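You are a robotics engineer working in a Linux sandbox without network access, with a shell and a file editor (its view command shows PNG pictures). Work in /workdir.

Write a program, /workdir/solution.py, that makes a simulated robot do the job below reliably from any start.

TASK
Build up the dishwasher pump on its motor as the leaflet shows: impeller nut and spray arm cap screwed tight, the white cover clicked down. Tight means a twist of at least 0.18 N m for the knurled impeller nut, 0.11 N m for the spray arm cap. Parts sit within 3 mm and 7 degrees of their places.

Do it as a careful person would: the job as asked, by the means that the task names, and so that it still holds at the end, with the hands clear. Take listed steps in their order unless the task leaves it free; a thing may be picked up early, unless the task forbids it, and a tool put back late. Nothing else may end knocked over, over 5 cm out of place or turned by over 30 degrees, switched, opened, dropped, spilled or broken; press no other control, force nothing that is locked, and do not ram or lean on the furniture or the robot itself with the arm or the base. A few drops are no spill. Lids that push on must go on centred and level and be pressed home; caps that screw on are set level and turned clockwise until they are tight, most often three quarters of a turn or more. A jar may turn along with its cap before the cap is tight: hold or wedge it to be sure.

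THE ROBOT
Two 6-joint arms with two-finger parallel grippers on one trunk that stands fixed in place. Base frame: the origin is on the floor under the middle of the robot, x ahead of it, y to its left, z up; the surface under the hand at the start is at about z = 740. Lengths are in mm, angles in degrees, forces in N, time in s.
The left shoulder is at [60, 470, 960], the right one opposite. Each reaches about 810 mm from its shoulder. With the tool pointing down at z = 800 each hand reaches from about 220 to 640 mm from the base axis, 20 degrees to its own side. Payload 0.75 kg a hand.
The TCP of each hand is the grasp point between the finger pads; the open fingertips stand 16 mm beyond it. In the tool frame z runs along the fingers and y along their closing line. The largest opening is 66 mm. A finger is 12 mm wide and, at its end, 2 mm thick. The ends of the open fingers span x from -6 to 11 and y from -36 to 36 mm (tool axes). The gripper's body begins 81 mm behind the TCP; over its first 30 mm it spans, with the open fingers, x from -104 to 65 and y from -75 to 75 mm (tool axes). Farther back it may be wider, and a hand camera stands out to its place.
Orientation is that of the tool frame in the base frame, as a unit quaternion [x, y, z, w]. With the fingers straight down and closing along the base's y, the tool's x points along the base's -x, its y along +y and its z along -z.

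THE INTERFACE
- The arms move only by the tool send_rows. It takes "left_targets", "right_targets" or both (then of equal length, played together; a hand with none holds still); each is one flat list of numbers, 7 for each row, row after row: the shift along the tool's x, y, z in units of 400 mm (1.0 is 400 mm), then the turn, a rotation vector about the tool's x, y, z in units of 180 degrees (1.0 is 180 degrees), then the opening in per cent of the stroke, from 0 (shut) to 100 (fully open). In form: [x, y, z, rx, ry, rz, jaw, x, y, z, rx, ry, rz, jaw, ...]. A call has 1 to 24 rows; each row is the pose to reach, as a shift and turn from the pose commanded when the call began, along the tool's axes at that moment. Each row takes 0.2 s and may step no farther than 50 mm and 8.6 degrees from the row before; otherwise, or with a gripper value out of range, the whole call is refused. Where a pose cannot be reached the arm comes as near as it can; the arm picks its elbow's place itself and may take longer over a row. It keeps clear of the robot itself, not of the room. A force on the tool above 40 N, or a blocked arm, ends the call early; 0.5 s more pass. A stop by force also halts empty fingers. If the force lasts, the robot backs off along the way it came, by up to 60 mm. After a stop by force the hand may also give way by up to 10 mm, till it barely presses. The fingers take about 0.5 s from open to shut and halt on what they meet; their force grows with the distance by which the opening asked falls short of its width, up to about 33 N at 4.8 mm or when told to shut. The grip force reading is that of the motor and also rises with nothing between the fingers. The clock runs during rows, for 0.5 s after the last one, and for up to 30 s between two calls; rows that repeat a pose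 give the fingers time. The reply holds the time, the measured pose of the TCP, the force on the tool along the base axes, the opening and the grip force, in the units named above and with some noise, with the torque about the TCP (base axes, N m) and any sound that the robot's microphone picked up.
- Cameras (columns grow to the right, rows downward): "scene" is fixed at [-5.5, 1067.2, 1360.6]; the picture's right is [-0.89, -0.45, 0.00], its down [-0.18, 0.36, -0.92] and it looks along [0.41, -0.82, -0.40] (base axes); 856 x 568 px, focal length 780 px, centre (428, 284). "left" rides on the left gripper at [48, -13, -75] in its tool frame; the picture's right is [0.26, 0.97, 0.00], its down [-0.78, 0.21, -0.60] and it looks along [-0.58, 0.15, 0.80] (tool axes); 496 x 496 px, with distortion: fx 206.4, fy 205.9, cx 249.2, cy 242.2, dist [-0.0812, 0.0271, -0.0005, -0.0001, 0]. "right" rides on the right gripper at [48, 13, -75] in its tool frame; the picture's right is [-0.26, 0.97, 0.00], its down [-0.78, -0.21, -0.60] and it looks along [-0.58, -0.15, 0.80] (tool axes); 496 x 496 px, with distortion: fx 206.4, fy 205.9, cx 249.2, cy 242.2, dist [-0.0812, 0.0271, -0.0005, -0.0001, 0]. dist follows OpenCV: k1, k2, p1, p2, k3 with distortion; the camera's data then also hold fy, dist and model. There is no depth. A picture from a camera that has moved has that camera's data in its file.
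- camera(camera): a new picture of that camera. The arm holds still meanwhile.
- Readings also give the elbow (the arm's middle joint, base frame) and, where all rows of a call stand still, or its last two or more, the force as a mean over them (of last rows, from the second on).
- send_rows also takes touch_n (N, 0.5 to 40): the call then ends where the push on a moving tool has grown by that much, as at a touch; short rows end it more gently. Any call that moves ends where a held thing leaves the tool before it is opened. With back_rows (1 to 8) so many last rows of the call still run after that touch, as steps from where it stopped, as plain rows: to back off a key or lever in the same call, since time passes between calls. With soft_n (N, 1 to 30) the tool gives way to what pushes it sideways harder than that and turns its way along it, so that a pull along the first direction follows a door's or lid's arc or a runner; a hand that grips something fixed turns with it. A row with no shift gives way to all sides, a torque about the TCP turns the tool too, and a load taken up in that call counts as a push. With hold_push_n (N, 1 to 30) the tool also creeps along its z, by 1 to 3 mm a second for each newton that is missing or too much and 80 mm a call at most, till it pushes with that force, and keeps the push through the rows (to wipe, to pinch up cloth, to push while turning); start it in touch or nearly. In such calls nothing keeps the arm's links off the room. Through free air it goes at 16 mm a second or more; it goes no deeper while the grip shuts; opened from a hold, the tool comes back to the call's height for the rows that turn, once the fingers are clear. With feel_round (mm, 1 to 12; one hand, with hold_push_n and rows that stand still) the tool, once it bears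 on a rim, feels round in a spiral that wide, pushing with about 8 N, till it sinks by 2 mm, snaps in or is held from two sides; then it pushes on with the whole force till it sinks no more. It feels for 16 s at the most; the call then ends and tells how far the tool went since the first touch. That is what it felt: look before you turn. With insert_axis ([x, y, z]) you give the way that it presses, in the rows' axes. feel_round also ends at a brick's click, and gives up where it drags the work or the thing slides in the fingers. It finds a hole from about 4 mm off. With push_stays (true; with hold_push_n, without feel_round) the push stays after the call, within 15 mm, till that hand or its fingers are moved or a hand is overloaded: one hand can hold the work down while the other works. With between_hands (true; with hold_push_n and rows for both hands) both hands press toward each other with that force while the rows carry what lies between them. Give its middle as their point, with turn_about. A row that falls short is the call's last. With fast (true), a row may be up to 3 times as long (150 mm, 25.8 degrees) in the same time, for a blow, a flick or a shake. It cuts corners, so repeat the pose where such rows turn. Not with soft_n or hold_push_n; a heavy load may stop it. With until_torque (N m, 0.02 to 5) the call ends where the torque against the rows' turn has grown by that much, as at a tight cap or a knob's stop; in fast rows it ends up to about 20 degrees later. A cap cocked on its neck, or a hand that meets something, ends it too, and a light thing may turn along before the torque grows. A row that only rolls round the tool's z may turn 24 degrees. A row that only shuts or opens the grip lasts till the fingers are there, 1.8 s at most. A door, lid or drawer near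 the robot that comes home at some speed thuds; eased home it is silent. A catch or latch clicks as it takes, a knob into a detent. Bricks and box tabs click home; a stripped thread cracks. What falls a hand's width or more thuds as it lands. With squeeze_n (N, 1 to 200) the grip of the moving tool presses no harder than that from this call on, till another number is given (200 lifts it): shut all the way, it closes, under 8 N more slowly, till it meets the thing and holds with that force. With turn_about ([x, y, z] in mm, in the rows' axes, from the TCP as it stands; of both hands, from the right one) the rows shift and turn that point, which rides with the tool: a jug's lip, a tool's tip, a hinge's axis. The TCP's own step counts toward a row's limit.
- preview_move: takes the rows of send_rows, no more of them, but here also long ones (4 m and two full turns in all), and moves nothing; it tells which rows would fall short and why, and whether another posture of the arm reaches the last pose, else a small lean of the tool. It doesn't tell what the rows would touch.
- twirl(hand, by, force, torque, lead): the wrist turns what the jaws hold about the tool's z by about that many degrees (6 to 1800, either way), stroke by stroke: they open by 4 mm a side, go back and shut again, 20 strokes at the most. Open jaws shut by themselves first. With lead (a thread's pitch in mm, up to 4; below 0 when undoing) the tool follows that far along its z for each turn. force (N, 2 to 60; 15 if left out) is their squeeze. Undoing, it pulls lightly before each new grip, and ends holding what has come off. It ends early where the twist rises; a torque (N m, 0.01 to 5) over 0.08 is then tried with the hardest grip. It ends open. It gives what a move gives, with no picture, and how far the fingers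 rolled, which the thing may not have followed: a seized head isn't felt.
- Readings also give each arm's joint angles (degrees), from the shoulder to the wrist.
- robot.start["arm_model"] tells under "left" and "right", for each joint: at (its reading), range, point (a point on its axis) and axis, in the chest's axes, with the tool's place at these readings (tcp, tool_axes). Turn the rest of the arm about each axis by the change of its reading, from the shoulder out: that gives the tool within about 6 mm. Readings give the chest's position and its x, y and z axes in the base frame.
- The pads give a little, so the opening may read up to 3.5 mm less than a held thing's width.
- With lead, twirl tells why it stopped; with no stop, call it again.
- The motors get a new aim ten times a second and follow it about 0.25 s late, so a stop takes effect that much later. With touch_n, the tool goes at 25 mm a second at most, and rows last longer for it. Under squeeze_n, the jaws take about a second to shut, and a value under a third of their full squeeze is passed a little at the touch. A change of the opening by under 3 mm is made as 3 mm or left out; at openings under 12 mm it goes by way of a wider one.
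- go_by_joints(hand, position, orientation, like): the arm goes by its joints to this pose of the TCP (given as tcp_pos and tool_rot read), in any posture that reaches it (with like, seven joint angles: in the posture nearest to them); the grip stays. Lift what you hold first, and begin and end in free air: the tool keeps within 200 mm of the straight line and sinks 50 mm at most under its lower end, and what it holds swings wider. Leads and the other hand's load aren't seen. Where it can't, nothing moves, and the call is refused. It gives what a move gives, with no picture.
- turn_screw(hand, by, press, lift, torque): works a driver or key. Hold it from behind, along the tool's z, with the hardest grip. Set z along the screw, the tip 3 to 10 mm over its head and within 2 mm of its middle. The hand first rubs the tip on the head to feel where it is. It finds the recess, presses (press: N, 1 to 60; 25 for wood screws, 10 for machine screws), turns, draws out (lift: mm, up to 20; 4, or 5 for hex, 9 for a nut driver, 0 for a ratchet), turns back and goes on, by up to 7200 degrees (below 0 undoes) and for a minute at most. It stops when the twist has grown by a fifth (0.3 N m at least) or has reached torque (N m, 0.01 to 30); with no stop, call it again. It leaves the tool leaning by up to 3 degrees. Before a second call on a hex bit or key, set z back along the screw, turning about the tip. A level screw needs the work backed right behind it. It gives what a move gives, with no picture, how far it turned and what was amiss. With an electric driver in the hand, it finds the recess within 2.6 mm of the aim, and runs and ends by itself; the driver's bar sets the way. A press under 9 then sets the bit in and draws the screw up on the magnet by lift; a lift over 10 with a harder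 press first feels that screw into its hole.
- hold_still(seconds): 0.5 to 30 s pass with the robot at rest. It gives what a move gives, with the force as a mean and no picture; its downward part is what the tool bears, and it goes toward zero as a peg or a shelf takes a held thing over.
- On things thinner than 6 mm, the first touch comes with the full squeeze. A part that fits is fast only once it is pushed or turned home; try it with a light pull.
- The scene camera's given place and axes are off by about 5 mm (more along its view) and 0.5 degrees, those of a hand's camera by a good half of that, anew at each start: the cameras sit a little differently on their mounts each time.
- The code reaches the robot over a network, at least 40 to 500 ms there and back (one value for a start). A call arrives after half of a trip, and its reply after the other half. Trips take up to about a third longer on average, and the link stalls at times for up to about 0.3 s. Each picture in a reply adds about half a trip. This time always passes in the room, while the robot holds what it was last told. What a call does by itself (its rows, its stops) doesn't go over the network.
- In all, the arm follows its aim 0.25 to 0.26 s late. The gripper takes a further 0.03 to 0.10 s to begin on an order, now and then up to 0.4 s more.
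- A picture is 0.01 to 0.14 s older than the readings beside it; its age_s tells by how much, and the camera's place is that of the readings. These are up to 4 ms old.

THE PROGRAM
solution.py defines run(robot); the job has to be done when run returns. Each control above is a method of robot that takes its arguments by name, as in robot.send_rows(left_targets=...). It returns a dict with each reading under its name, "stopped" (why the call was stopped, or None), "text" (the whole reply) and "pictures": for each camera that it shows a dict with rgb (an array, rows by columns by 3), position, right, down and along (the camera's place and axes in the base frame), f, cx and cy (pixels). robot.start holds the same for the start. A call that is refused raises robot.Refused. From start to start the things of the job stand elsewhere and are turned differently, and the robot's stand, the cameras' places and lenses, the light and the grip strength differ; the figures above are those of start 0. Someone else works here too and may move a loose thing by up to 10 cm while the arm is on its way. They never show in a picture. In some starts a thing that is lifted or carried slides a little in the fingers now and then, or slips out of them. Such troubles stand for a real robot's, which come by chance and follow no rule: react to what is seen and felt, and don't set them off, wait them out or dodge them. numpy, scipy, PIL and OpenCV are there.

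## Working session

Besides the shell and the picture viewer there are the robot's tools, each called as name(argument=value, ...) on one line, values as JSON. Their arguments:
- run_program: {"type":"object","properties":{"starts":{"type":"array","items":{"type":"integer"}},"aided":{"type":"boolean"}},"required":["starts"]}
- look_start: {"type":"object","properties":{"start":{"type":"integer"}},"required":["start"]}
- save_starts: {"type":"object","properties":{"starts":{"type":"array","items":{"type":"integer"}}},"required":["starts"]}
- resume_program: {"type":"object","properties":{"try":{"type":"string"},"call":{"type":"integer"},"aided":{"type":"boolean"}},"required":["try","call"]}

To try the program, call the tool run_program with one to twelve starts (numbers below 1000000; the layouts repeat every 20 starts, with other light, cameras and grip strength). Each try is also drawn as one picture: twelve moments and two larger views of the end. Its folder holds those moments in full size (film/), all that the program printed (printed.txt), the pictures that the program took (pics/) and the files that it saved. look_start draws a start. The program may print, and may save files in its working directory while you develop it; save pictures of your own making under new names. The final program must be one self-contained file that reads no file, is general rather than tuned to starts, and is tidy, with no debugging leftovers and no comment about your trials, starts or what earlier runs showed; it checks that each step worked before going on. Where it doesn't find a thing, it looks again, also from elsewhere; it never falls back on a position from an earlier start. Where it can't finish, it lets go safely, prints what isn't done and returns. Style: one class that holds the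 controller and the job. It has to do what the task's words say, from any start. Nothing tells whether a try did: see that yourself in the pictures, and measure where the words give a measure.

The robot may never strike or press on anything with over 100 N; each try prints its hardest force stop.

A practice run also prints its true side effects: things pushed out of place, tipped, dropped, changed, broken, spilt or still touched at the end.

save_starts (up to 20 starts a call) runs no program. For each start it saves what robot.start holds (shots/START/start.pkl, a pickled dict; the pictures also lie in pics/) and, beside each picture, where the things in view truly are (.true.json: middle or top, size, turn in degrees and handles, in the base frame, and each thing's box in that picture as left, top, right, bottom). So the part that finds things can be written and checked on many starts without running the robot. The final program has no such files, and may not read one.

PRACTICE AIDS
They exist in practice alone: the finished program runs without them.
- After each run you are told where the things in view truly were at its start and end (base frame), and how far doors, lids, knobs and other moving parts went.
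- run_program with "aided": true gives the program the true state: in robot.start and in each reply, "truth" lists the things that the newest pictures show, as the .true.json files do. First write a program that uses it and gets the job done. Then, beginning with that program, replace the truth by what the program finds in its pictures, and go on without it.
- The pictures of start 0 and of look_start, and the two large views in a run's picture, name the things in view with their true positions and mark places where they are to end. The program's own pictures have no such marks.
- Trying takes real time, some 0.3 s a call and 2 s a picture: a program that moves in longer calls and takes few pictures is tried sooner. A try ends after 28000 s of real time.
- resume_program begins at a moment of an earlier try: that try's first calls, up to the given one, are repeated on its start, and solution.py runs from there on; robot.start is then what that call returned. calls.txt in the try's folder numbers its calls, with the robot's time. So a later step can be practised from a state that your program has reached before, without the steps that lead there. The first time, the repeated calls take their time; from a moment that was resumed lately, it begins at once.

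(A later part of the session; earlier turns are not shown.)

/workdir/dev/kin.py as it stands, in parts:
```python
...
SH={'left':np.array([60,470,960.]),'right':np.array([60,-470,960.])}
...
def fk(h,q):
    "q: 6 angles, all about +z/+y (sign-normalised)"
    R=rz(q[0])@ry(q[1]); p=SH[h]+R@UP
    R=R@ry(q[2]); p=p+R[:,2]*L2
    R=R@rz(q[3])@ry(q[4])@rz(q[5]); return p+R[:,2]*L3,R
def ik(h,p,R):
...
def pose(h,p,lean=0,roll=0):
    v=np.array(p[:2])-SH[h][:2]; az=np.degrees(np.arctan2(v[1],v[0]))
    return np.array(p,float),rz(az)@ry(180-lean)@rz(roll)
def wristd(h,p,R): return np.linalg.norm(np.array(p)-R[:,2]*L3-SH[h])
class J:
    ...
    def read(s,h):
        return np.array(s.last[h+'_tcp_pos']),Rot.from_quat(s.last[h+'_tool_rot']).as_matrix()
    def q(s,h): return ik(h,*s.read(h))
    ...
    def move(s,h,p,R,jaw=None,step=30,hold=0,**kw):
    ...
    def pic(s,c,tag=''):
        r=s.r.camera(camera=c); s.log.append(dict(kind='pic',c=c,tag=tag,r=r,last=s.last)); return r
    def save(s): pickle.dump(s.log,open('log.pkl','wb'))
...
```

run_program(starts=[3], aided=true)

```text
start 3: the program ran to its end; ended at 161 s after 156 calls; force stops 0; side effects: none; picture: runs/004_start3/film.png
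truly, at the start (base frame, mm): dishwasher pump motor middle [474.0, 49.0, 801.0], turned 25.0 degrees; shaft seal middle [310.0, 207.0, 748.0], turned -90.0 degrees; green drain impeller middle [308.0, 295.0, 758.0], turned -109.0 degrees; pump plate middle [340.0, 411.0, 750.0], turned 39.0 degrees; brass washer middle [380.0, 207.0, 748.0], turned -90.0 degrees; blue wash impeller middle [465.0, 237.0, 754.0], turned -90.0 degrees; mesh filter middle [495.0, 387.0, 766.0], turned -90.0 degrees; red bearing ring middle [395.0, -127.0, 748.0], turned -90.0 degrees; red bearing ring middle [421.0, -409.0, 744.0], turned 161.0 degrees; spray arm middle [425.0, -312.0, 753.0], turned 0.0 degrees; knurled impeller nut middle [545.0, 237.0, 750.0], turned -90.0 degrees; pump cover middle [505.0, -167.0, 795.0], turned -90.0 degrees; spray arm cap middle [315.0, -167.0, 757.0], turned -90.0 degrees; spray arm tray middle [425.0, -227.0, 746.0], turned -90.0 degrees; wide pump tray middle [425.0, 322.0, 746.0], turned -90.0 degrees
truly, at the end (base frame, mm): dishwasher pump motor middle [474.0, 49.0, 801.0], turned 25.0 degrees; shaft seal middle [310.0, 207.0, 748.0], turned -90.0 degrees; green drain impeller middle [308.0, 295.0, 758.0], turned -109.0 degrees; pump plate middle [340.0, 411.0, 750.0], turned 39.0 degrees; brass washer middle [380.0, 207.0, 748.0], turned -90.0 degrees; blue wash impeller middle [465.0, 237.0, 754.0], turned -90.0 degrees; mesh filter middle [495.0, 387.0, 766.0], turned -90.0 degrees; red bearing ring middle [395.0, -127.0, 748.0], turned -90.0 degrees; red bearing ring middle [421.0, -409.0, 744.0], turned 161.0 degrees; spray arm middle [425.0, -312.0, 753.0], turned 0.0 degrees; knurled impeller nut middle [545.0, 237.0, 750.0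], turned -90.0 degrees; pump cover middle [505.0, -167.0, 795.0], turned -90.0 degrees; spray arm cap middle [315.0, -167.0, 757.0], turned -90.0 degrees; wide pump tray middle [425.0, 322.0, 746.0], turned -90.0 degrees; pump leaflet middle [720.0, 48.0, 873.0], turned -90.0 degrees; spray arm tray middle [425.0, -227.0, 746.0], turned -90.0 degrees
.02, -0.02, 0.0]
2.6 [ 0.09  0.54 -0.14 -0.06  0.04  2.79] [0.4, 0.4, 0.2] [-0.01, -0.02, 0.0]
2.2 [ 0.15  0.58 -0.21 -0.21  0.13  2.66] [0.5, 0.0, -0.7] [0.02, -0.04, 0.01]
1.8 [ 0.08  0.59 -0.24 -0.05  0.19  2.27] [0.4, -0.1, 0.2] [-0.01, -0.03, 0.02]
1.4 [ 0.12  0.56 -0.18 -0.16  0.11  2.15] [-0.1, -0.2, -0.9] [0.01, -0.01, 0.0]
1.0 [ 0.1   0.56 -0.2  -0.1   0.13  1.43] [-1.3, -0.8, -0.5] [-0.07, -0.04, 0.01]
0.6 [ 0.14  0.6  -0.3  -0.25  0.25  1.28] [-0.7, -0.6, -0.7] [0.0, -0.04, -0.03]
0.4 [ 0.13  0.54 -0.21 -0.2   0.12  1.25] [-0.5, 0.2, -0.5] [0.0, -0.05, -0.01]
0.2 [ 0.19  0.57 -0.28 -0.36  0.22  1.12] [-0.4, -0.5, -0.3] [-0.03, -0.04, -0.02]
0 [ 0.17  0.58 -0.3  -0.29  0.22  0.35] [-0.9, 0.1, -0.9] [-0.01, -0.04, -0.02]
0.2 [ 0.15  0.51 -0.24 -0.24  0.14  0.41] [1.0, -2.1, 0.1] [0.07, 0.06, -0.03]
0.4 [ 0.1   0.53 -0.29 -0.11  0.21  0.31] [1.7, -1.7, -0.1] [0.0, 0.08, 0.0]
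0.8 [ 0.11  0.52 -0.26 -0.08  0.08  0.56] [1.3, -1.4, 0.8] [0.06, 0.05, 0.02]
1.2 [ 0.13  0.54 -0.23  0.18  0.02  0.71] [-0.1, 0.3, -0.2] [-0.03, 0.0, 0.03]
1.6 [ 0.09  0.56 -0.26 -0.18  0.04  1.61] [0.5, -1.3, -0.7] [-0.01, -0.05, 0.03]
2 [ 0.07  0.48 -0.13  0.18  0.13  1.54] [-0.5, 0.2, -0.3] [-0.07, -0.01, 0.03]
2.4 [ 0.08  0.49 -0.14  0.17  0.13  1.65] [-0.6, 0.4, -1.1] [-0.05, 0.01, 0.0]
2.8 [ 0.09  0.49 -0.16  0.1   0.15  2.36] [0.7, -0.2, -0.3] [0.05, 0.07, -0.05]
3 [ 0.11  0.49 -0.2  -0.07  0.14  2.98] [0.6, -0.7, 0.4] [0.01, -0.01, 0.03]
0 [ 0.14  0.48 -0.2  -0.12  0.17  0.34] [0.1, 0.3, 0.1] [-0.01, -0.02, 0.01]
hold [ 0.13  0.49 -0.26 -0.11  0.22  0.23] [0.5, 0.3, -0.6]
hold [ 0.14  0.5  -0.29 -0.11  0.24  0.24] [-0.3, 0.9, -0.8]
hold [ 0.09  0.5  -0.29 -0.1   0.24  0.18] [-0.3, 0.2, -0.8]
clock: 160.5
left_tcp_pos: [400.5, 100.2, 897.1]
left_tool_rot: [0.401, 0.912, -0.034, 0.076]
left_contact_force: [-0.3, 0.2, -0.8]
left_mean force: [0.03, -0.02, -0.17]
left_wrist_torque: [-0.01, 0.02, -0.01]
left_finger_gap: 66.0
left_grasp_force: 0.1
left_joint angles: [47.4, 26.9, 0.0, 83.9, 0.0, 59.6, -0.2]
left_elbow: [188.0, 330.9, 1201.0]
right_tcp_pos: [275.2, -91.1, 1061.2]
right_tool_rot: [-0.001, 1.0, -0.005, -0.002]
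right_contact_force: [-0.6, 0.4, 0.1]
right_mean force: [0.08, 0.03, -0.16]
right_wrist_torque: [-0.04, -0.02, 0.0]
right_finger_gap: 66.0
right_grasp_force: 0.1
right_joint angles: [60.4, 15.9, 0.0, 68.7, 0.0, 96.1, 60.3]
right_elbow: [128.9, -348.9, 1232.0]
chest position: [-0.1, 0.1, 959.9]
chest axes: [[1.0, 0.0, 0.0], [0.0, 1.0, 0.0], [0.0, 0.0, 1.0]]
```

```bash
cd /workdir; head -c 12500 runs/004_start3/printed.txt | awk 'NR<95'
```

```text
[-50.3   9.   71.9   0.1  99.8 -50.3] [-50.35   9.01  71.89   0.1   99.76 -50.33]
left hand would fall short: row 7, 8, 9, 10, 11, 12, 13 (row 7: the arm is stretched; short by 15.0 mm and 2.0 degrees; no clear posture reaches the last pose from here) dict_keys(['stopped', 'text', 'left hand would fall short', 'truth', 'pictures'])
every row is in reach dict_keys(['stopped', 'text', 'every row is in reach', 'truth', 'pictures'])
left cmd [400. 100. 900.] err [-0.3 -1.4  8. ] dq [-0.21 -0.74 -0.33  0.22  0.47 -0.46] F [-0.4, -0.4, 0.9] [0.08, -0.01, -0.05] None
joint 0
3 [ 2.85 -0.62 -0.25 -0.1   0.17  0.1 ] [1.0, -0.4, 0.9] [-0.01, -0.01, 0.0]
3.2 [ 3.09 -0.57 -0.28 -0.17  0.26  0.12] [-0.7, 0.1, 1.8] [0.06, 0.0, 0.0]
3.4 [ 3.29 -0.57 -0.24 -0.22  0.22  0.33] [-0.5, 0.3, 1.8] [0.07, 0.05, 0.0]
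3.6 [ 3.41 -0.51 -0.29 -0.06  0.14  0.28] [0.5, 0.0, 0.0] [0.03, 0.03, 0.01]
3.4 [ 3.45 -0.5  -0.24 -0.04  0.09  0.05] [0.8, 0.3, 1.1] [-0.01, 0.01, 0.02]
3.0 [ 3.31 -0.53 -0.09 -0.03 -0.02  0.12] [-0.7, 0.2, 0.4] [-0.02, -0.07, -0.01]
2.6 [ 2.91 -0.56 -0.09 -0.27  0.02  0.09] [-1.2, 0.2, 1.5] [0.01, -0.03, -0.02]
2.2 [ 2.43 -0.47 -0.2   0.02  0.11 -0.01] [0.4, 0.8, 0.8] [0.0, 0.05, 0.0]
1.8 [ 2.23 -0.47 -0.   -0.26 -0.06  0.17] [-0.9, 1.2, 1.4] [-0.02, -0.09, 0.03]
1.4 [ 1.64 -0.37 -0.19  0.01  0.23 -0.06] [-1.4, 0.5, 0.5] [-0.04, -0.02, 0.01]
1.0 [ 1.16 -0.45 -0.08  0.12  0.08 -0.18] [-0.1, 1.7, 0.7] [-0.02, -0.04, 0.01]
0.6 [ 0.87 -0.42 -0.06  0.06  0.26 -0.24] [-0.5, 0.8, 0.5] [0.03, 0.02, 0.0]
0.4 [ 0.63 -0.33 -0.15 -0.01  0.1  -0.04] [0.6, -0.9, 0.5] [0.07, 0.06, 0.02]
0.2 [ 0.36 -0.31 -0.16  0.15  0.13 -0.12] [-0.9, 0.7, -0.9] [-0.05, 0.0, 0.0]
0 [ 0.21 -0.41 -0.01  0.04  0.04 -0.12] [-1.2, 0.4, 0.8] [-0.07, -0.02, 0.01]
0.2 [ 0.12 -0.38 -0.03  0.18  0.08 -0.27] [-1.0, 1.9, 0.7] [-0.04, -0.04, 0.01]
0.4 [ 0.19 -0.36 -0.05  0.16  0.08 -0.09] [-1.3, -0.1, 0.5] [-0.03, -0.05, 0.04]
0.8 [ 0.8  -0.34 -0.07 -0.23  0.09  0.32] [-0.5, 0.0, 0.4] [0.05, 0.01, 0.02]
1.2 [ 1.02 -0.3  -0.07 -0.11  0.1   0.13] [-1.2, 1.3, -0.3] [-0.08, -0.03, -0.04]
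1.6 [ 1.49 -0.26 -0.11 -0.17  0.09  0.27] [0.0, -0.1, 0.0] [0.07, 0.01, 0.01]
2 [ 1.76 -0.19 -0.2  -0.    0.32  0.17] [-0.5, 0.9, 0.2] [0.05, 0.03, -0.02]
2.4 [ 2.17 -0.21 -0.19  0.04  0.22 -0.16] [-0.3, -0.7, 0.5] [0.05, 0.02, 0.0]
2.8 [ 2.64 -0.23 -0.06  0.02  0.01  0.05] [-0.4, 0.8, 0.8] [0.02, 0.01, 0.02]
3 [ 2.9  -0.27  0.01 -0.1  -0.19  0.26] [1.4, -1.2, 1.2] [0.04, 0.04, -0.01]
0 [ 0.15 -0.27  0.03  0.12  0.01 -0.21] [-0.5, 1.2, -0.9] [-0.08, 0.0, -0.01]
joint 1
3 [ 0.12  2.43  0.01 -0.05 -0.1   0.25] [-2.6, 1.9, -0.8] [-0.05, -0.04, 0.0]
3.2 [ 0.11  2.67  0.05 -0.09 -0.01  0.26] [-1.5, 1.9, -0.3] [-0.06, 0.02, -0.03]
3.4 [ 0.09  2.73 -0.03 -0.03 -0.1   0.21] [-0.1, 0.7, 1.8] [0.04, 0.06, 0.02]
3.6 [ 0.08  3.04 -0.02  0.    0.1   0.14] [-0.7, 2.9, 0.8] [-0.07, -0.06, 0.0]
3.4 [ 0.09  3.11 -0.05 -0.05  0.17  0.18] [-0.2, -1.2, -0.5] [0.03, 0.03, 0.01]
3.0 [ 0.15  3.11 -0.03 -0.11  0.25  0.26] [-0.3, 0.4, -0.9] [-0.04, -0.04, -0.02]
2.6 [ 0.13  3.11 -0.06 -0.15  0.39  0.16] [-1.3, 2.6, -1.6] [0.01, -0.02, 0.01]
2.2 [ 0.06  3.06  0.    0.13  0.1  -0.04] [-0.1, 0.7, -0.6] [0.0, -0.04, -0.01]
1.8 [ 0.1   3.13 -0.2  -0.05  0.3   0.08] [2.2, -1.2, -0.8] [0.06, 0.04, -0.02]
1.4 [ 0.08  3.08 -0.16 -0.04  0.3   0.05] [-0.3, -0.5, -1.7] [-0.04, -0.05, -0.01]
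1.0 [ 0.09  2.81 -0.18 -0.01  0.24  0.05] [2.1, -2.2, 0.1] [0.06, -0.01, 0.02]
0.6 [ 0.05  2.44 -0.12  0.04  0.18 -0.01] [1.2, -1.4, -0.7] [-0.05, 0.01, 0.01]
0.4 [ 0.05  2.36 -0.19  0.04  0.33 -0.01] [0.2, -1.4, -2.0] [-0.08, -0.01, 0.03]
0.2 [ 0.11  2.03 -0.18 -0.06  0.24  0.14] [1.9, -1.6, -1.4] [-0.03, -0.06, -0.01]
0 [ 0.09  1.62 -0.05 -0.03 -0.1   0.1 ] [3.8, -3.7, -0.1] [0.04, 0.03, -0.02]
0.2 [ 0.07  1.61 -0.22  0.04  0.24  0.05] [0.5, -0.9, -1.7] [-0.05, -0.01, -0.01]
0.4 [ 0.06  1.58 -0.21  0.04  0.26  0.04] [1.1, -1.8, -0.7] [0.05, 0.04, 0.0]
0.8 [ 0.06  1.5  -0.02 -0.04 -0.26  0.08] [2.1, -1.3, 0.4] [-0.01, -0.02, 0.04]
1.2 [ 0.08  1.49 -0.03 -0.14  0.22  0.14] [-1.3, 1.6, -1.2] [-0.05, -0.02, 0.01]
1.6 [ 0.05  1.51 -0.06 -0.15 -0.02  0.12] [-0.2, -0.8, 1.4] [0.08, 0.08, -0.01]
2 [ 0.05  1.48  0.05  0.03 -0.15  0.04] [-0.9, 1.9, 0.7] [-0.01, 0.04, -0.01]
2.4 [ 0.06  1.82 -0.1  -0.13 -0.04  0.13] [-0.7, -0.2, 1.9] [0.03, 0.03, 0.02]
2.8 [ 0.06  2.27  0.   -0.15  0.03  0.09] [-1.0, 2.0, 1.0] [-0.04, 0.0, -0.02]
3 [ 0.04  2.4  -0.12 -0.08  0.18  0.03] [0.2, 1.1, 0.7] [0.07, 0.04, -0.04]
0 [ 0.09  2.03 -0.11 -0.06  0.17  0.23] [1.1, -1.3, -1.7] [-0.04, -0.07, 0.04]
joint 2
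3 [ 0.08  1.61  2.67 -0.16  0.02  0.22] [3.0, -4.7, -1.4] [0.06, 0.03, 0.0]
3.2 [ 0.08  1.58  2.7  -0.16  0.02  0.22] [2.8, -2.9, -0.3] [-0.01, -0.01, 0.0]
3.4 [ 0.08  1.54  3.16 -0.15 -0.14  0.22] [1.4, -1.4, -1.2] [-0.04, -0.03, -0.02]
3.6 [ 0.08  1.47  3.3  -0.15 -0.2   0.21] [2.9, -3.9, -1.2] [0.03, 0.05, 0.03]
3.4 [ 0.07  1.52  3.32 -0.13 -0.02  0.2 ] [1.9, -0.7, -1.3] [0.01, 0.03, 0.0]
3.0 [ 0.12  1.45  3.12 -0.04  0.04  0.3 ] [-1.0, 0.8, -2.0] [-0.07, -0.06, 0.02]
2.6 [ 0.13  1.41  2.69 -0.12  0.1   0.35] [1.4, -0.9, -0.8] [0.04, 0.04, -0.02]
2.2 [0.05 1.41 2.18 0.05 0.29 0.2 ] [-0.7, 0.7, -1.9] [-0.03, -0.07, -0.03]
1.8 [ 0.11  1.46  1.68 -0.12  0.2   0.38] [1.0, -1.5, -0.5] [0.08, 0.08, -0.02]
1.4 [ 0.07  1.34  1.25 -0.02  0.28  0.29] [-1.3, 1.1, -2.5] [-0.02, -0.06, 0.02]
1.0 [ 0.1   1.32  0.83 -0.03  0.45  0.22] [-0.1, 0.9, -0.7] [-0.02, 0.02, 0.02]
0.6 [0.07 1.32 0.75 0.05 0.07 0.26] [0.9, 0.2, -0.8] [0.06, 0.04, 0.01]
0.4 [0.08 1.34 0.5  0.1  0.2  0.25] [-1.2, 0.6, -1.5] [0.0, -0.01, 0.01]
0.2 [0.07 1.24 0.23 0.15 0.2  0.11] [-0.9, 0.8, -2.6] [-0.03, 0.0, 0.0]
0 [ 0.1   1.25 -0.03 -0.04  0.26  0.23] [-1.0, 1.5, -0.9] [0.02, -0.01, 0.02]
0.2 [ 0.1   1.27 -0.15 -0.04  0.36  0.23] [1.1, -1.0, -0.5] [0.09, 0.04, -0.01]
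0.4 [ 0.1   1.22 -0.06 -0.11  0.18  0.26] [2.9, -2.8, -0.9] [-0.02, 0.02, -0.01]
0.8 [0.06 1.18 0.18 0.14 0.07 0.11] [2.6, -2.4, 0.2] [-0.01, 0.06, 0.02]
1.2 [0.06 1.14 0.72 0.05 0.02 0.14] [2.7, -2.9, -0.2] [0.08, 0.03, -0.02]
1.6 [ 0.05  1.17  0.98 -0.1   0.05  0.1 ] [2.3, -2.6, -0.6] [-0.05, -0.02, -0.01]
2 [ 0.07  1.09  1.72 -0.25 -0.04  0.14] [2.8, -3.6, 0.0] [0.02, 0.04, 0.0]
2.4 [ 0.06  1.12  1.77 -0.2   0.04  0.37] [2.6, -2.9, -0.1] [-0.06, -0.06, 0.01]
2.8 [ 0.03  1.11  2.31 -0.09  0.17  0.24] [0.4, -1.6, -0.7] [-0.06, -0.04, 0.01]
3 [ 0.03  1.07  2.4  -0.09  0.12  0.24] [2.7, -1.4, 0.2] [0.02, 0.01, 0.0]
0 [ 0.06  1.02  0.43 -0.1   0.13  0.36] [-0.7, 1.1, -0.6] [-0.04, -0.05, -0.03]
joint 3
3 [ 0.11  0.99  0.43  2.4  -0.12  0.33] [0.2, -0.2, -0.5] [0.05, 0.07, 0.01]
3.2 [0.09 1.06 0.2  2.97 0.02 0.32] [-0.4, 1.3, -1.0] [-0.05, -0.02, -0.01]
3.4 [ 0.08  1.01  0.22  3.03 -0.06  0.28] [0.0, 0.6, -0.3] [-0.1, -0.02, 0.0]
3.6 [0.1  1.01 0.15 3.02 0.02 0.31] [-0.1, 0.0, -1.0] [-0.04, 0.01, 0.01]
3.4 [ 0.08  0.95  0.2   3.08 -0.08  0.26] [-0.1, 0.3, -1.6] [-0.03, -0.01, 0.0]
3.0 [ 0.09  0.98  0.1   3.08 -0.02  0.17] [-0.5, 0.3, -1.4] [-0.06, -0.06, -0.01]
2.6 [0.1  0.92 0.02 2.75 0.26 0.03] [-1.3, 2.0, -2.0] [-0.03, -0.04, 0.0]
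2.2 [ 0.05  0.9  -0.01  2.22 -0.04  0.11] [0.8, -1.0, -0.6] [0.06, 0.0, 0.03]
1.8 [ 0.08  1.01 -0.25  1.75  0.16  0.24] [-0.8, -0.2, -1.4] [-0.03, -0.03, 0.02]
1.4 [ 0.06  0.96 -0.22  1.48  0.19  0.08] [-1.3, 0.2, -0.7] [-0.03, -0.07, 0.0]
1.0 [ 0.07  0.91 -0.18  1.26  0.12 -0.07] [1.3, -0.5, 0.2] [0.01, 0.01, -0.01]
```

```bash
cd /workdir; cat >> dev/kin.py <<'EOF'
def settle(j,h,p,R,tol=1.0,n=4,**kw):
    qd=ik(h,p,R); v=j.verbose; j.verbose=False
    dq=qd-j.q(h)
    lag=np.where(dq>0,[.15,.55,.3,.2,.1,.2],[-.15,-1.7,-.15,-.2,-.1,-.2])*(np.abs(dq)>.3)
    j.move(h,*fk(h,qd+lag),**kw)
    for i in range(n):
        if np.linalg.norm(j.read(h)[0]-p)<tol: break
        e=qd-j.q(h); qc=ik(h,*j.cmd[h])
        j.move(h,*fk(h,qc+np.clip(e,-1.5,1.5)*[1,1,1,.5,.5,.5]))
    j.verbose=v
    if v: print(h,'settle',p,'err',j.read(h)[0]-p,i)
def go2(j,h,p,lean=0,roll=0,**kw):
    while wristd(h,*pose(h,p,lean,roll))>585 and lean<60: lean+=2
    settle(j,h,*pose(h,p,lean,roll),**kw)
def radial(h,p):
    v=np.array(p[:2])-SH[h][:2]; return np.r_[v/np.linalg.norm(v),0]
EOF
cat > solution.py <<'EOF'
import sys; sys.path.insert(0,'/workdir/dev')
from kin import *
def run(robot):
    j=J(robot); T={}
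    for t in robot.start['truth']: T.setdefault(t['name'],np.array(t['centre']))
    def views(h,name,top,vs):
        c=T[name].copy(); c[2]=top
        go2(j,h,[c[0],c[1],max(top+70,860)],0,n=0)
        for (r,dz,lean,roll) in vs:
            for t in j.last['truth']:
                if t['name']==name and np.linalg.norm(np.array(t['centre'][:2])-c[:2])<100: c[:2]=t['centre'][:2]
            go2(j,h,c+radial(h,c)*r+[0,0,dz],lean,roll,n=1,tol=3); j.pic(h,name)
        p=j.read(h)[0]; go2(j,h,[p[0],p[1],max(top+70,860)],0,n=0)
    h='left'
    small=[(0,20,0,0),(45,30,0,0),(25,25,25,0),(0,60,0,60)]
    for name,top in [('shaft seal',753),('green drain impeller',773),('pump plate',760),('brass washer',752),('blue wash impeller',764),('knurled impeller nut',756)]:
        views(h,name,top,small)
    views(h,'mesh filter',789,[(0,40,0,0),(60,80,0,0),(-60,20,20,0),(0,100,0,60)])
    views(h,'dishwasher pump motor',863,[(0,80,15,0),(50,60,25,0),(0,30,15,0),(40,30,30,0),(-30,-10,20,0),(-5,-20,35,0),(-90,-40,30,0),(-90,20,0,0)])
    go2(j,h,[300,250,1000],0,n=0)
    h='right'
    views(h,'dishwasher pump motor',863,[(0,80,15,0),(0,30,15,0),(-30,-10,20,0),(-90,20,0,0)])
    views(h,'pump cover',846,[(0,30,0,0),(45,40,10,0),(-20,-10,25,0),(-80,-30,25,0)])
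    for name,top in [('red bearing ring',752),('spray arm cap',771),('spray arm',762)]:
        views(h,name,top,small)
    j.save()
EOF
```

```text
(no output)
```

run_program(starts=[8], aided=true)

```text
start 8: the program crashed; ended at 2 s after 1 calls; force stops 0; side effects: none; picture: runs/005_start8/film.png
truly, at the start (base frame, mm): dishwasher pump motor middle [372.0, 11.0, 801.0], turned -97.0 degrees; shaft seal middle [321.0, 179.0, 748.0], turned -92.0 degrees; green drain impeller middle [391.0, 270.0, 758.0], turned -63.0 degrees; pump plate middle [366.0, 398.0, 750.0], turned -50.0 degrees; brass washer middle [391.0, 177.0, 748.0], turned -92.0 degrees; blue wash impeller middle [476.0, 205.0, 754.0], turned -92.0 degrees; mesh filter middle [510.0, 354.0, 766.0], turned -92.0 degrees; red bearing ring middle [373.0, -165.0, 748.0], turned -91.0 degrees; red bearing ring middle [322.0, -278.0, 748.0], turned 25.0 degrees; spray arm middle [399.0, -351.0, 753.0], turned -1.0 degrees; knurled impeller nut middle [556.0, 203.0, 750.0], turned -92.0 degrees; pump cover middle [482.0, -208.0, 795.0], turned -91.0 degrees; spray arm cap middle [292.0, -204.0, 757.0], turned -91.0 degrees; spray arm tray middle [401.0, -266.0, 746.0], turned -91.0 degrees; wide pump tray middle [439.0, 291.0, 746.0], turned -92.0 degrees; pump leaflet middle [720.0, -2.0, 873.0], turned -90.0 degrees
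truly, at the end (base frame, mm): dishwasher pump motor middle [372.0, 11.0, 801.0], turned -97.0 degrees; shaft seal middle [321.0, 179.0, 748.0], turned -92.0 degrees; green drain impeller middle [391.0, 270.0, 758.0], turned -63.0 degrees; pump plate middle [366.0, 398.0, 750.0], turned -50.0 degrees; brass washer middle [391.0, 177.0, 748.0], turned -92.0 degrees; blue wash impeller middle [476.0, 205.0, 754.0], turned -92.0 degrees; mesh filter middle [510.0, 354.0, 766.0], turned -92.0 degrees; red bearing ring middle [373.0, -165.0, 748.0], turned -91.0 degrees; red bearing ring middle [322.0, -278.0, 748.0], turned 25.0 degrees; spray arm middle [399.0, -351.0, 753.0], turned -1.0 degrees; knurled impeller nut middle [556.0, 203.0, 750.0], turned -92.0 degrees; pump cover middle [482.0, -208.0, 795.0], turned -91.0 degrees; spray arm cap middle [292.0, -204.0, 757.0], turned -91.0 degrees; wide pump tray middle [439.0, 291.0, 746.0], turned -92.0 degrees; spray arm tray middle [401.0, -266.0, 746.0], turned -91.0 degrees; pump leaflet middle [720.0, -2.0, 873.0], turned -90.0 degrees
Traceback (most recent call last):
  File "solution.py", line 17, in run
    views(h,name,top,small)
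    ~~~~~^^^^^^^^^^^^^^^^^^
  File "solution.py", line 8, in views
    go2(j,h,[c[0],c[1],max(top+70,860)],0,n=0)
    ~~~^^^^^^^^^^^^^^^^^^^^^^^^^^^^^^^^^^^^^^^
  File "/workdir/dev/kin.py", line 79, in go2
    settle(j,h,*pose(h,p,lean,roll),**kw)
    ~~~~~~^^^^^^^^^^^^^^^^^^^^^^^^^^^^^^^
  File "/workdir/dev/kin.py", line 76, in settle
    if v: print(h,'settle',p,'err',j.read(h)[0]-p,i)
                                                  ^
UnboundLocalError: cannot access local variable 'i' where it is not associated with a value
```

```bash
cd /workdir; sed -i "s/j.read(h)\[0\]-p,i)/j.read(h)[0]-p)/" dev/kin.py
```

```text
(no output)
```

run_program(starts=[8], aided=true)

```text
start 8: the program ran to its end; ended at 181 s after 169 calls; force stops 0; side effects: none; picture: runs/006_start8/film.png
truly, at the start (base frame, mm): dishwasher pump motor middle [372.0, 11.0, 801.0], turned -97.0 degrees; shaft seal middle [321.0, 179.0, 748.0], turned -92.0 degrees; green drain impeller middle [391.0, 270.0, 758.0], turned -63.0 degrees; pump plate middle [366.0, 398.0, 750.0], turned -50.0 degrees; brass washer middle [391.0, 177.0, 748.0], turned -92.0 degrees; blue wash impeller middle [476.0, 205.0, 754.0], turned -92.0 degrees; mesh filter middle [510.0, 354.0, 766.0], turned -92.0 degrees; red bearing ring middle [373.0, -165.0, 748.0], turned -91.0 degrees; red bearing ring middle [322.0, -278.0, 748.0], turned 25.0 degrees; spray arm middle [399.0, -351.0, 753.0], turned -1.0 degrees; knurled impeller nut middle [556.0, 203.0, 750.0], turned -92.0 degrees; pump cover middle [482.0, -208.0, 795.0], turned -91.0 degrees; spray arm cap middle [292.0, -204.0, 757.0], turned -91.0 degrees; spray arm tray middle [401.0, -266.0, 746.0], turned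 -91.0 degrees; wide pump tray middle [439.0, 291.0, 746.0], turned -92.0 degrees; pump leaflet middle [720.0, -2.0, 873.0], turned -90.0 degrees
truly, at the end (base frame, mm): dishwasher pump motor middle [372.0, 11.0, 801.0], turned -97.0 degrees; shaft seal middle [321.0, 179.0, 748.0], turned -92.0 degrees; green drain impeller middle [391.0, 270.0, 758.0], turned -63.0 degrees; pump plate middle [366.0, 398.0, 750.0], turned -50.0 degrees; brass washer middle [391.0, 177.0, 748.0], turned -92.0 degrees; blue wash impeller middle [476.0, 205.0, 754.0], turned -92.0 degrees; mesh filter middle [510.0, 354.0, 766.0], turned -92.0 degrees; red bearing ring middle [373.0, -165.0, 748.0], turned -91.0 degrees; red bearing ring middle [322.0, -278.0, 748.0], turned 25.0 degrees; spray arm middle [399.0, -351.0, 753.0], turned -1.0 degrees; knurled impeller nut middle [556.0, 203.0, 750.0], turned -92.0 degrees; pump cover middle [482.0, -208.0, 795.0], turned -91.0 degrees; spray arm cap middle [292.0, -204.0, 757.0], turned -91.0 degrees; spray arm tray middle [401.0, -266.0, 746.0], turned -91.0 degrees; wide pump tray middle [439.0, 291.0, 746.0], turned -92.0 degrees; yellow tea towel middle [715.0, -339.0, 770.0], its own corners [[645.0, -422.0, 741.0], [703.0, -291.0, 741.0], [664.0, -292.0, 742.0], [793.0, -436.0, 741.0]], 17% lying open
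339.02 869.  ] err [ 1.4  -0.52  0.8 ]
left settle [451.9  368.98 809.  ] err [ 0.8  -2.58  3.9 ]
left settle [510. 354. 889.] err [-0.6  0.5 -2.8]
left settle [509.4 354.5 860. ] err [ 0.5 -0.6  1. ]
left settle [372.  11. 933.] err [ 3.5  7.2 -3.3]
left settle [372.  11. 943.] err [-1.3  2.  -0.9]
left settle [400.11 -30.35 923.  ] err [5.69 4.05 0.6 ]
left settle [372.  11. 893.] err [-0.7  4.2 -0.4]
left settle [394.49 -22.08 893.  ] err [ 2.01  3.98 -1.2 ]
left settle [355.14  35.81 853.  ] err [-0.24  3.89 -1.2 ]
left settle [369.19  15.14 843.  ] err [ 0.71  4.66 -4.4 ]
left settle [321.41  85.43 823.  ] err [0.89 2.37 4.9 ]
left settle [321.41  85.43 883.  ] err [ 1.99 -0.13  0.1 ]
left settle [323.4  85.3 933. ] err [-1.5  4.2 -2. ]
left settle [ 300.  250. 1000.] err [0.2 4.8 5.8]
right settle [372.  11. 933.] err [-0.6 -0.8 -0.5]
right settle [372.  11. 943.] err [-0.3  0.3 -0.4]
right settle [372.  11. 893.] err [-0.9 -0.2  2.2]
right settle [355.67 -14.17 853.  ] err [-0.27  0.67  1.9 ]
right settle [323.02 -64.51 883.  ] err [0.18 0.51 0.1 ]
right settle [323.2 -64.  933. ] err [-0.3 -0.6 -0.1]
right settle [ 482. -208.  916.] err [-1.4  3.3 -1.5]
right settle [ 482. -208.  876.] err [-2.3 -0.3 -5.4]
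right settle [ 520.23 -184.26  886.  ] err [ 0.27  0.46 -2.8 ]
right settle [ 465.01 -218.55  836.  ] err [-2.11  0.25  1.6 ]
right settle [ 414.03 -250.2   816.  ] err [-0.03  0.6   4.5 ]
right settle [ 414.  -249.6  916. ] err [1.  1.  2.6]
right settle [ 373. -165.  860.] err [-1.  -3.4  2. ]
right settle [ 373. -165.  772.] err [-2.4 -1.2 -2.7]
right settle [ 405.23 -133.59  782.  ] err [-1.93 -0.71 -0.5 ]
right settle [ 390.91 -147.55  777.  ] err [-0.51  0.65  2.  ]
right settle [ 373. -165.  812.] err [-1.2  1.   1. ]
right settle [ 371.8 -164.   860. ] err [-0.3 -0.5  2.7]
right settle [ 292. -204.  860.] err [0.1 0.3 5.5]
right settle [ 292. -204.  791.] err [ 0.  -0.2 -1.1]
right settle [ 321.58 -170.09  801.  ] err [ 0.32 -0.61  1.3 ]
right settle [ 308.43 -185.16  796.  ] err [0.47 0.86 4.8 ]
right settle [ 292. -204.  831.] err [-0.9  0.9  2.5]
right settle [ 291.1 -203.1  860. ] err [0.1 0.6 4. ]
right settle [ 399. -351.  860.] err [-3.7  2.9  0.8]
right settle [ 399. -351.  782.] err [-2.3  0.8 -2. ]
right settle [ 441.46 -336.1   792.  ] err [-2.66  0.5   1.2 ]
right settle [ 422.59 -342.72  787.  ] err [-1.49  1.52  3.1 ]
right settle [ 399. -351.  822.] err [1.9 2.4 7.6]
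right settle [ 400.9 -348.6  860. ] err [-0.3  0.9  2. ]
```

```bash
cd /workdir; cat > tools/logv.py <<'EOF'
import pickle,sys,numpy as np
from PIL import Image,ImageDraw
def pics(run):
    L=pickle.load(open(f'/workdir/runs/{run}/log.pkl','rb'))
    return [dict(e['r']['pictures'][e['c']],tag=e['tag'],hand=e['c'],last=e['last'],truth=e['r'].get('truth')) for e in L if e['kind']=='pic']
def sheet(ims,cols,out,labels=None):
    w=max(i.shape[1] for i in ims);h=max(i.shape[0] for i in ims)
    W=Image.new('RGB',(w*cols,h*((len(ims)+cols-1)//cols)))
    for k,i in enumerate(ims):
        I=Image.fromarray(np.ascontiguousarray(i))
        if labels: d=ImageDraw.Draw(I); d.rectangle((0,0,6*len(str(labels[k]))+4,11),fill=0); d.text((2,0),str(labels[k]),fill=(255,255,0))
        W.paste(I,(w*(k%cols),h*(k//cols)))
    W.save(out)
EOF
python3 - <<'EOF'
import sys; sys.path.insert(0,'tools')
from logv import *
P=pics('006_start8'); print(len(P))
idx=list(range(28,40))
sheet([P[i]['rgb'][::-1,::-1] for i in idx],4,'tmp/a.png',idx)
EOF
```

```text
56
```

View /workdir/tmp/a.png

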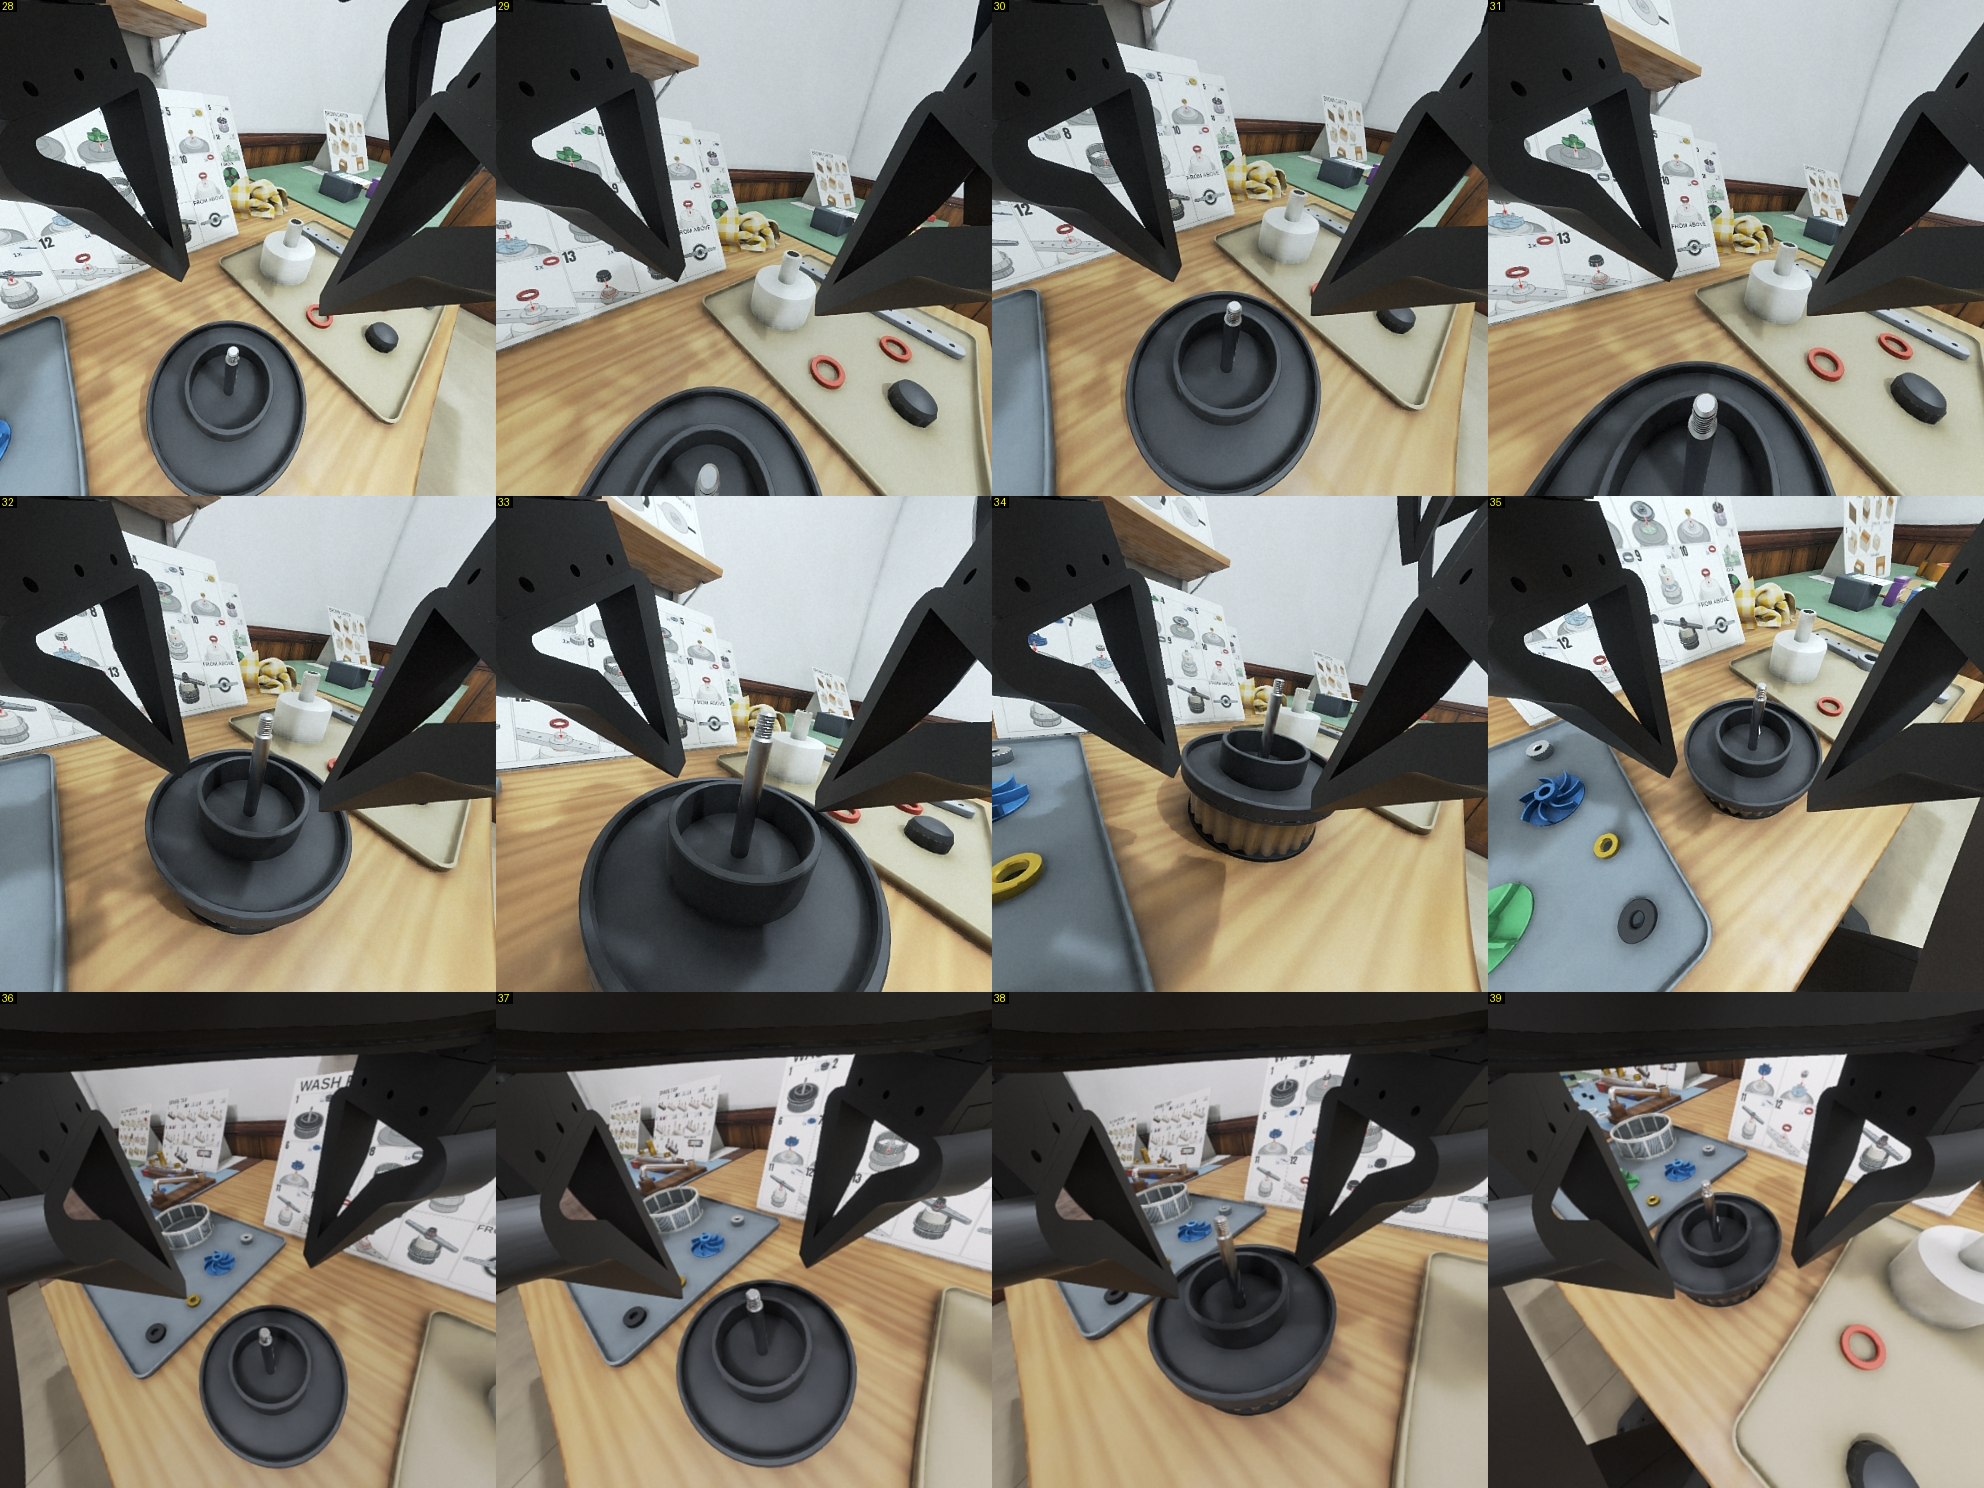

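```bash
cd /workdir; python3 - <<'EOF'
import pickle, numpy as np, sys
sys.path.insert(0,'tools'); from logv import *
from scipy.spatial.transform import Rotation as Rot
np.set_printoptions(precision=2,suppress=True,linewidth=170)
ims=[]
for s in range(20):
    st=pickle.load(open(f'/workdir/shots/{s}/start.pkl','rb'))
    o=''
    for h in ['left','right']:
        p=st['pictures'][h]; R=Rot.from_quat(st[h+'_tool_rot']).as_matrix(); t=np.array(st[h+'_tcp_pos'])
        o+=f" {R.T@(p['position']-t)} al{R.T@p['along']} r{R.T@p['right']} f{p['f']} {p['rgb'].shape[:2]} |"
        import cv2
        ims.append(cv2.resize(p['rgb'][::-1,::-1],(248,248),interpolation=cv2.INTER_AREA))
    print(s,o)
sheet(ims,8,'tmp/a.png',[i//2 for i in range(40)])
EOF
```

```text
0  [ 48.66 -12.86 -73.74] al[-0.58  0.15  0.8 ] r[0.26 0.97 0.  ] f206.4 (496, 496) | [ 48.17  12.45 -74.54] al[-0.58 -0.15  0.8 ] r[-0.26  0.97  0.  ] f206.4 (496, 496) |
1  [ 48.59 -13.2  -74.07] al[-0.58  0.15  0.8 ] r[ 0.25  0.97 -0.  ] f206.4 (496, 496) | [ 47.7   12.45 -74.65] al[-0.58 -0.15  0.8 ] r[-0.26  0.97  0.  ] f206.4 (496, 496) |
2  [ 48.99 -13.21 -73.92] al[-0.58  0.15  0.8 ] r[ 0.26  0.97 -0.  ] f206.4 (496, 496) | [ 47.8   12.46 -74.44] al[-0.58 -0.15  0.8 ] r[-0.26  0.97 -0.  ] f206.4 (496, 496) |
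3  [ 48.14 -12.16 -74.04] al[-0.58  0.15  0.8 ] r[ 0.26  0.97 -0.  ] f206.4 (496, 496) | [ 48.62  12.5  -74.76] al[-0.58 -0.15  0.8 ] r[-0.26  0.97 -0.  ] f206.4 (496, 496) |
4  [ 47.69 -12.91 -74.13] al[-0.58  0.15  0.8 ] r[ 0.25  0.97 -0.  ] f206.4 (496, 496) | [ 48.42  13.4  -74.42] al[-0.58 -0.15  0.8 ] r[-0.26  0.97  0.  ] f206.4 (496, 496) |
5  [ 48.37 -12.7  -74.12] al[-0.58  0.15  0.8 ] r[ 0.26  0.97 -0.  ] f206.4 (496, 496) | [ 48.37  12.7  -74.52] al[-0.58 -0.15  0.8 ] r[-0.26  0.97 -0.  ] f206.4 (496, 496) |
6  [ 48.19 -12.45 -74.19] al[-0.58  0.15  0.8 ] r[ 0.25  0.97 -0.  ] f206.4 (496, 496) | [ 48.77  12.9  -74.67] al[-0.58 -0.15  0.8 ] r[-0.26  0.97  0.  ] f206.4 (496, 496) |
7  [ 47.76 -13.5  -73.83] al[-0.58  0.15  0.8 ] r[ 0.26  0.97 -0.  ] f206.4 (496, 496) | [ 48.1   13.2  -74.33] al[-0.58 -0.15  0.8 ] r[-0.26  0.97  0.  ] f206.4 (496, 496) |
8  [ 47.49 -12.76 -74.15] al[-0.58  0.15  0.8 ] r[0.26 0.97 0.  ] f206.4 (496, 496) | [ 48.17  13.15 -74.05] al[-0.58 -0.15  0.8 ] r[-0.26  0.97  0.  ] f206.4 (496, 496) |
9  [ 48.4  -13.25 -74.65] al[-0.58  0.15  0.8 ] r[ 0.26  0.97 -0.  ] f206.4 (496, 496) | [ 47.7   13.05 -74.6 ] al[-0.58 -0.15  0.8 ] r[-0.26  0.97  0.  ] f206.4 (496, 496) |
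10  [ 47.67 -12.95 -74.65] al[-0.57  0.15  0.8 ] r[ 0.26  0.97 -0.  ] f206.4 (496, 496) | [ 48.32  13.35 -74.75] al[-0.58 -0.15  0.8 ] r[-0.26  0.97  0.  ] f206.4 (496, 496) |
11  [ 48.57 -12.6  -74.37] al[-0.58  0.15  0.8 ] r[ 0.26  0.97 -0.  ] f206.4 (496, 496) | [ 47.98  12.15 -74.89] al[-0.58 -0.15  0.8 ] r[-0.26  0.97 -0.  ] f206.4 (496, 496) |
12  [ 47.87 -13.65 -74.26] al[-0.58  0.15  0.8 ] r[0.26 0.97 0.  ] f206.4 (496, 496) | [ 47.7   13.35 -74.55] al[-0.58 -0.15  0.8 ] r[-0.26  0.97  0.  ] f206.4 (496, 496) |
13  [ 47.72 -12.75 -74.05] al[-0.57  0.15  0.8 ] r[ 0.26  0.97 -0.  ] f206.4 (496, 496) | [ 48.5   13.1  -74.52] al[-0.58 -0.15  0.8 ] r[-0.25  0.97  0.  ] f206.4 (496, 496) |
14  [ 48.29 -13.46 -74.  ] al[-0.58  0.15  0.8 ] r[ 0.26  0.97 -0.  ] f206.4 (496, 496) | [ 47.9   13.05 -74.65] al[-0.58 -0.15  0.8 ] r[-0.26  0.97  0.  ] f206.4 (496, 496) |
15  [ 47.79 -13.45 -74.1 ] al[-0.58  0.15  0.8 ] r[ 0.26  0.97 -0.  ] f206.4 (496, 496) | [ 47.62  13.15 -74.55] al[-0.58 -0.15  0.8 ] r[-0.26  0.97  0.  ] f206.4 (496, 496) |
16  [ 47.39 -12.46 -74.05] al[-0.58  0.15  0.8 ] r[ 0.26  0.97 -0.  ] f206.4 (496, 496) | [ 48.62  13.05 -74.44] al[-0.58 -0.15  0.8 ] r[-0.26  0.97 -0.  ] f206.4 (496, 496) |
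17  [ 47.89 -12.36 -74.25] al[-0.58  0.15  0.8 ] r[0.26 0.97 0.  ] f206.4 (496, 496) | [ 48.34  13.34 -74.7 ] al[-0.58 -0.16  0.8 ] r[-0.26  0.97  0.  ] f206.4 (496, 496) |
18  [ 47.85 -13.01 -74.48] al[-0.58  0.15  0.8 ] r[0.26 0.97 0.  ] f206.4 (496, 496) | [ 47.97  12.9  -74.62] al[-0.58 -0.15  0.8 ] r[-0.26  0.97  0.  ] f206.4 (496, 496) |
19  [ 48.29 -12.21 -74.02] al[-0.58  0.15  0.8 ] r[0.26 0.97 0.  ] f206.4 (496, 496) | [ 48.7   12.25 -74.44] al[-0.58 -0.15  0.8 ] r[-0.26  0.97 -0.  ] f206.4 (496, 496) |
```

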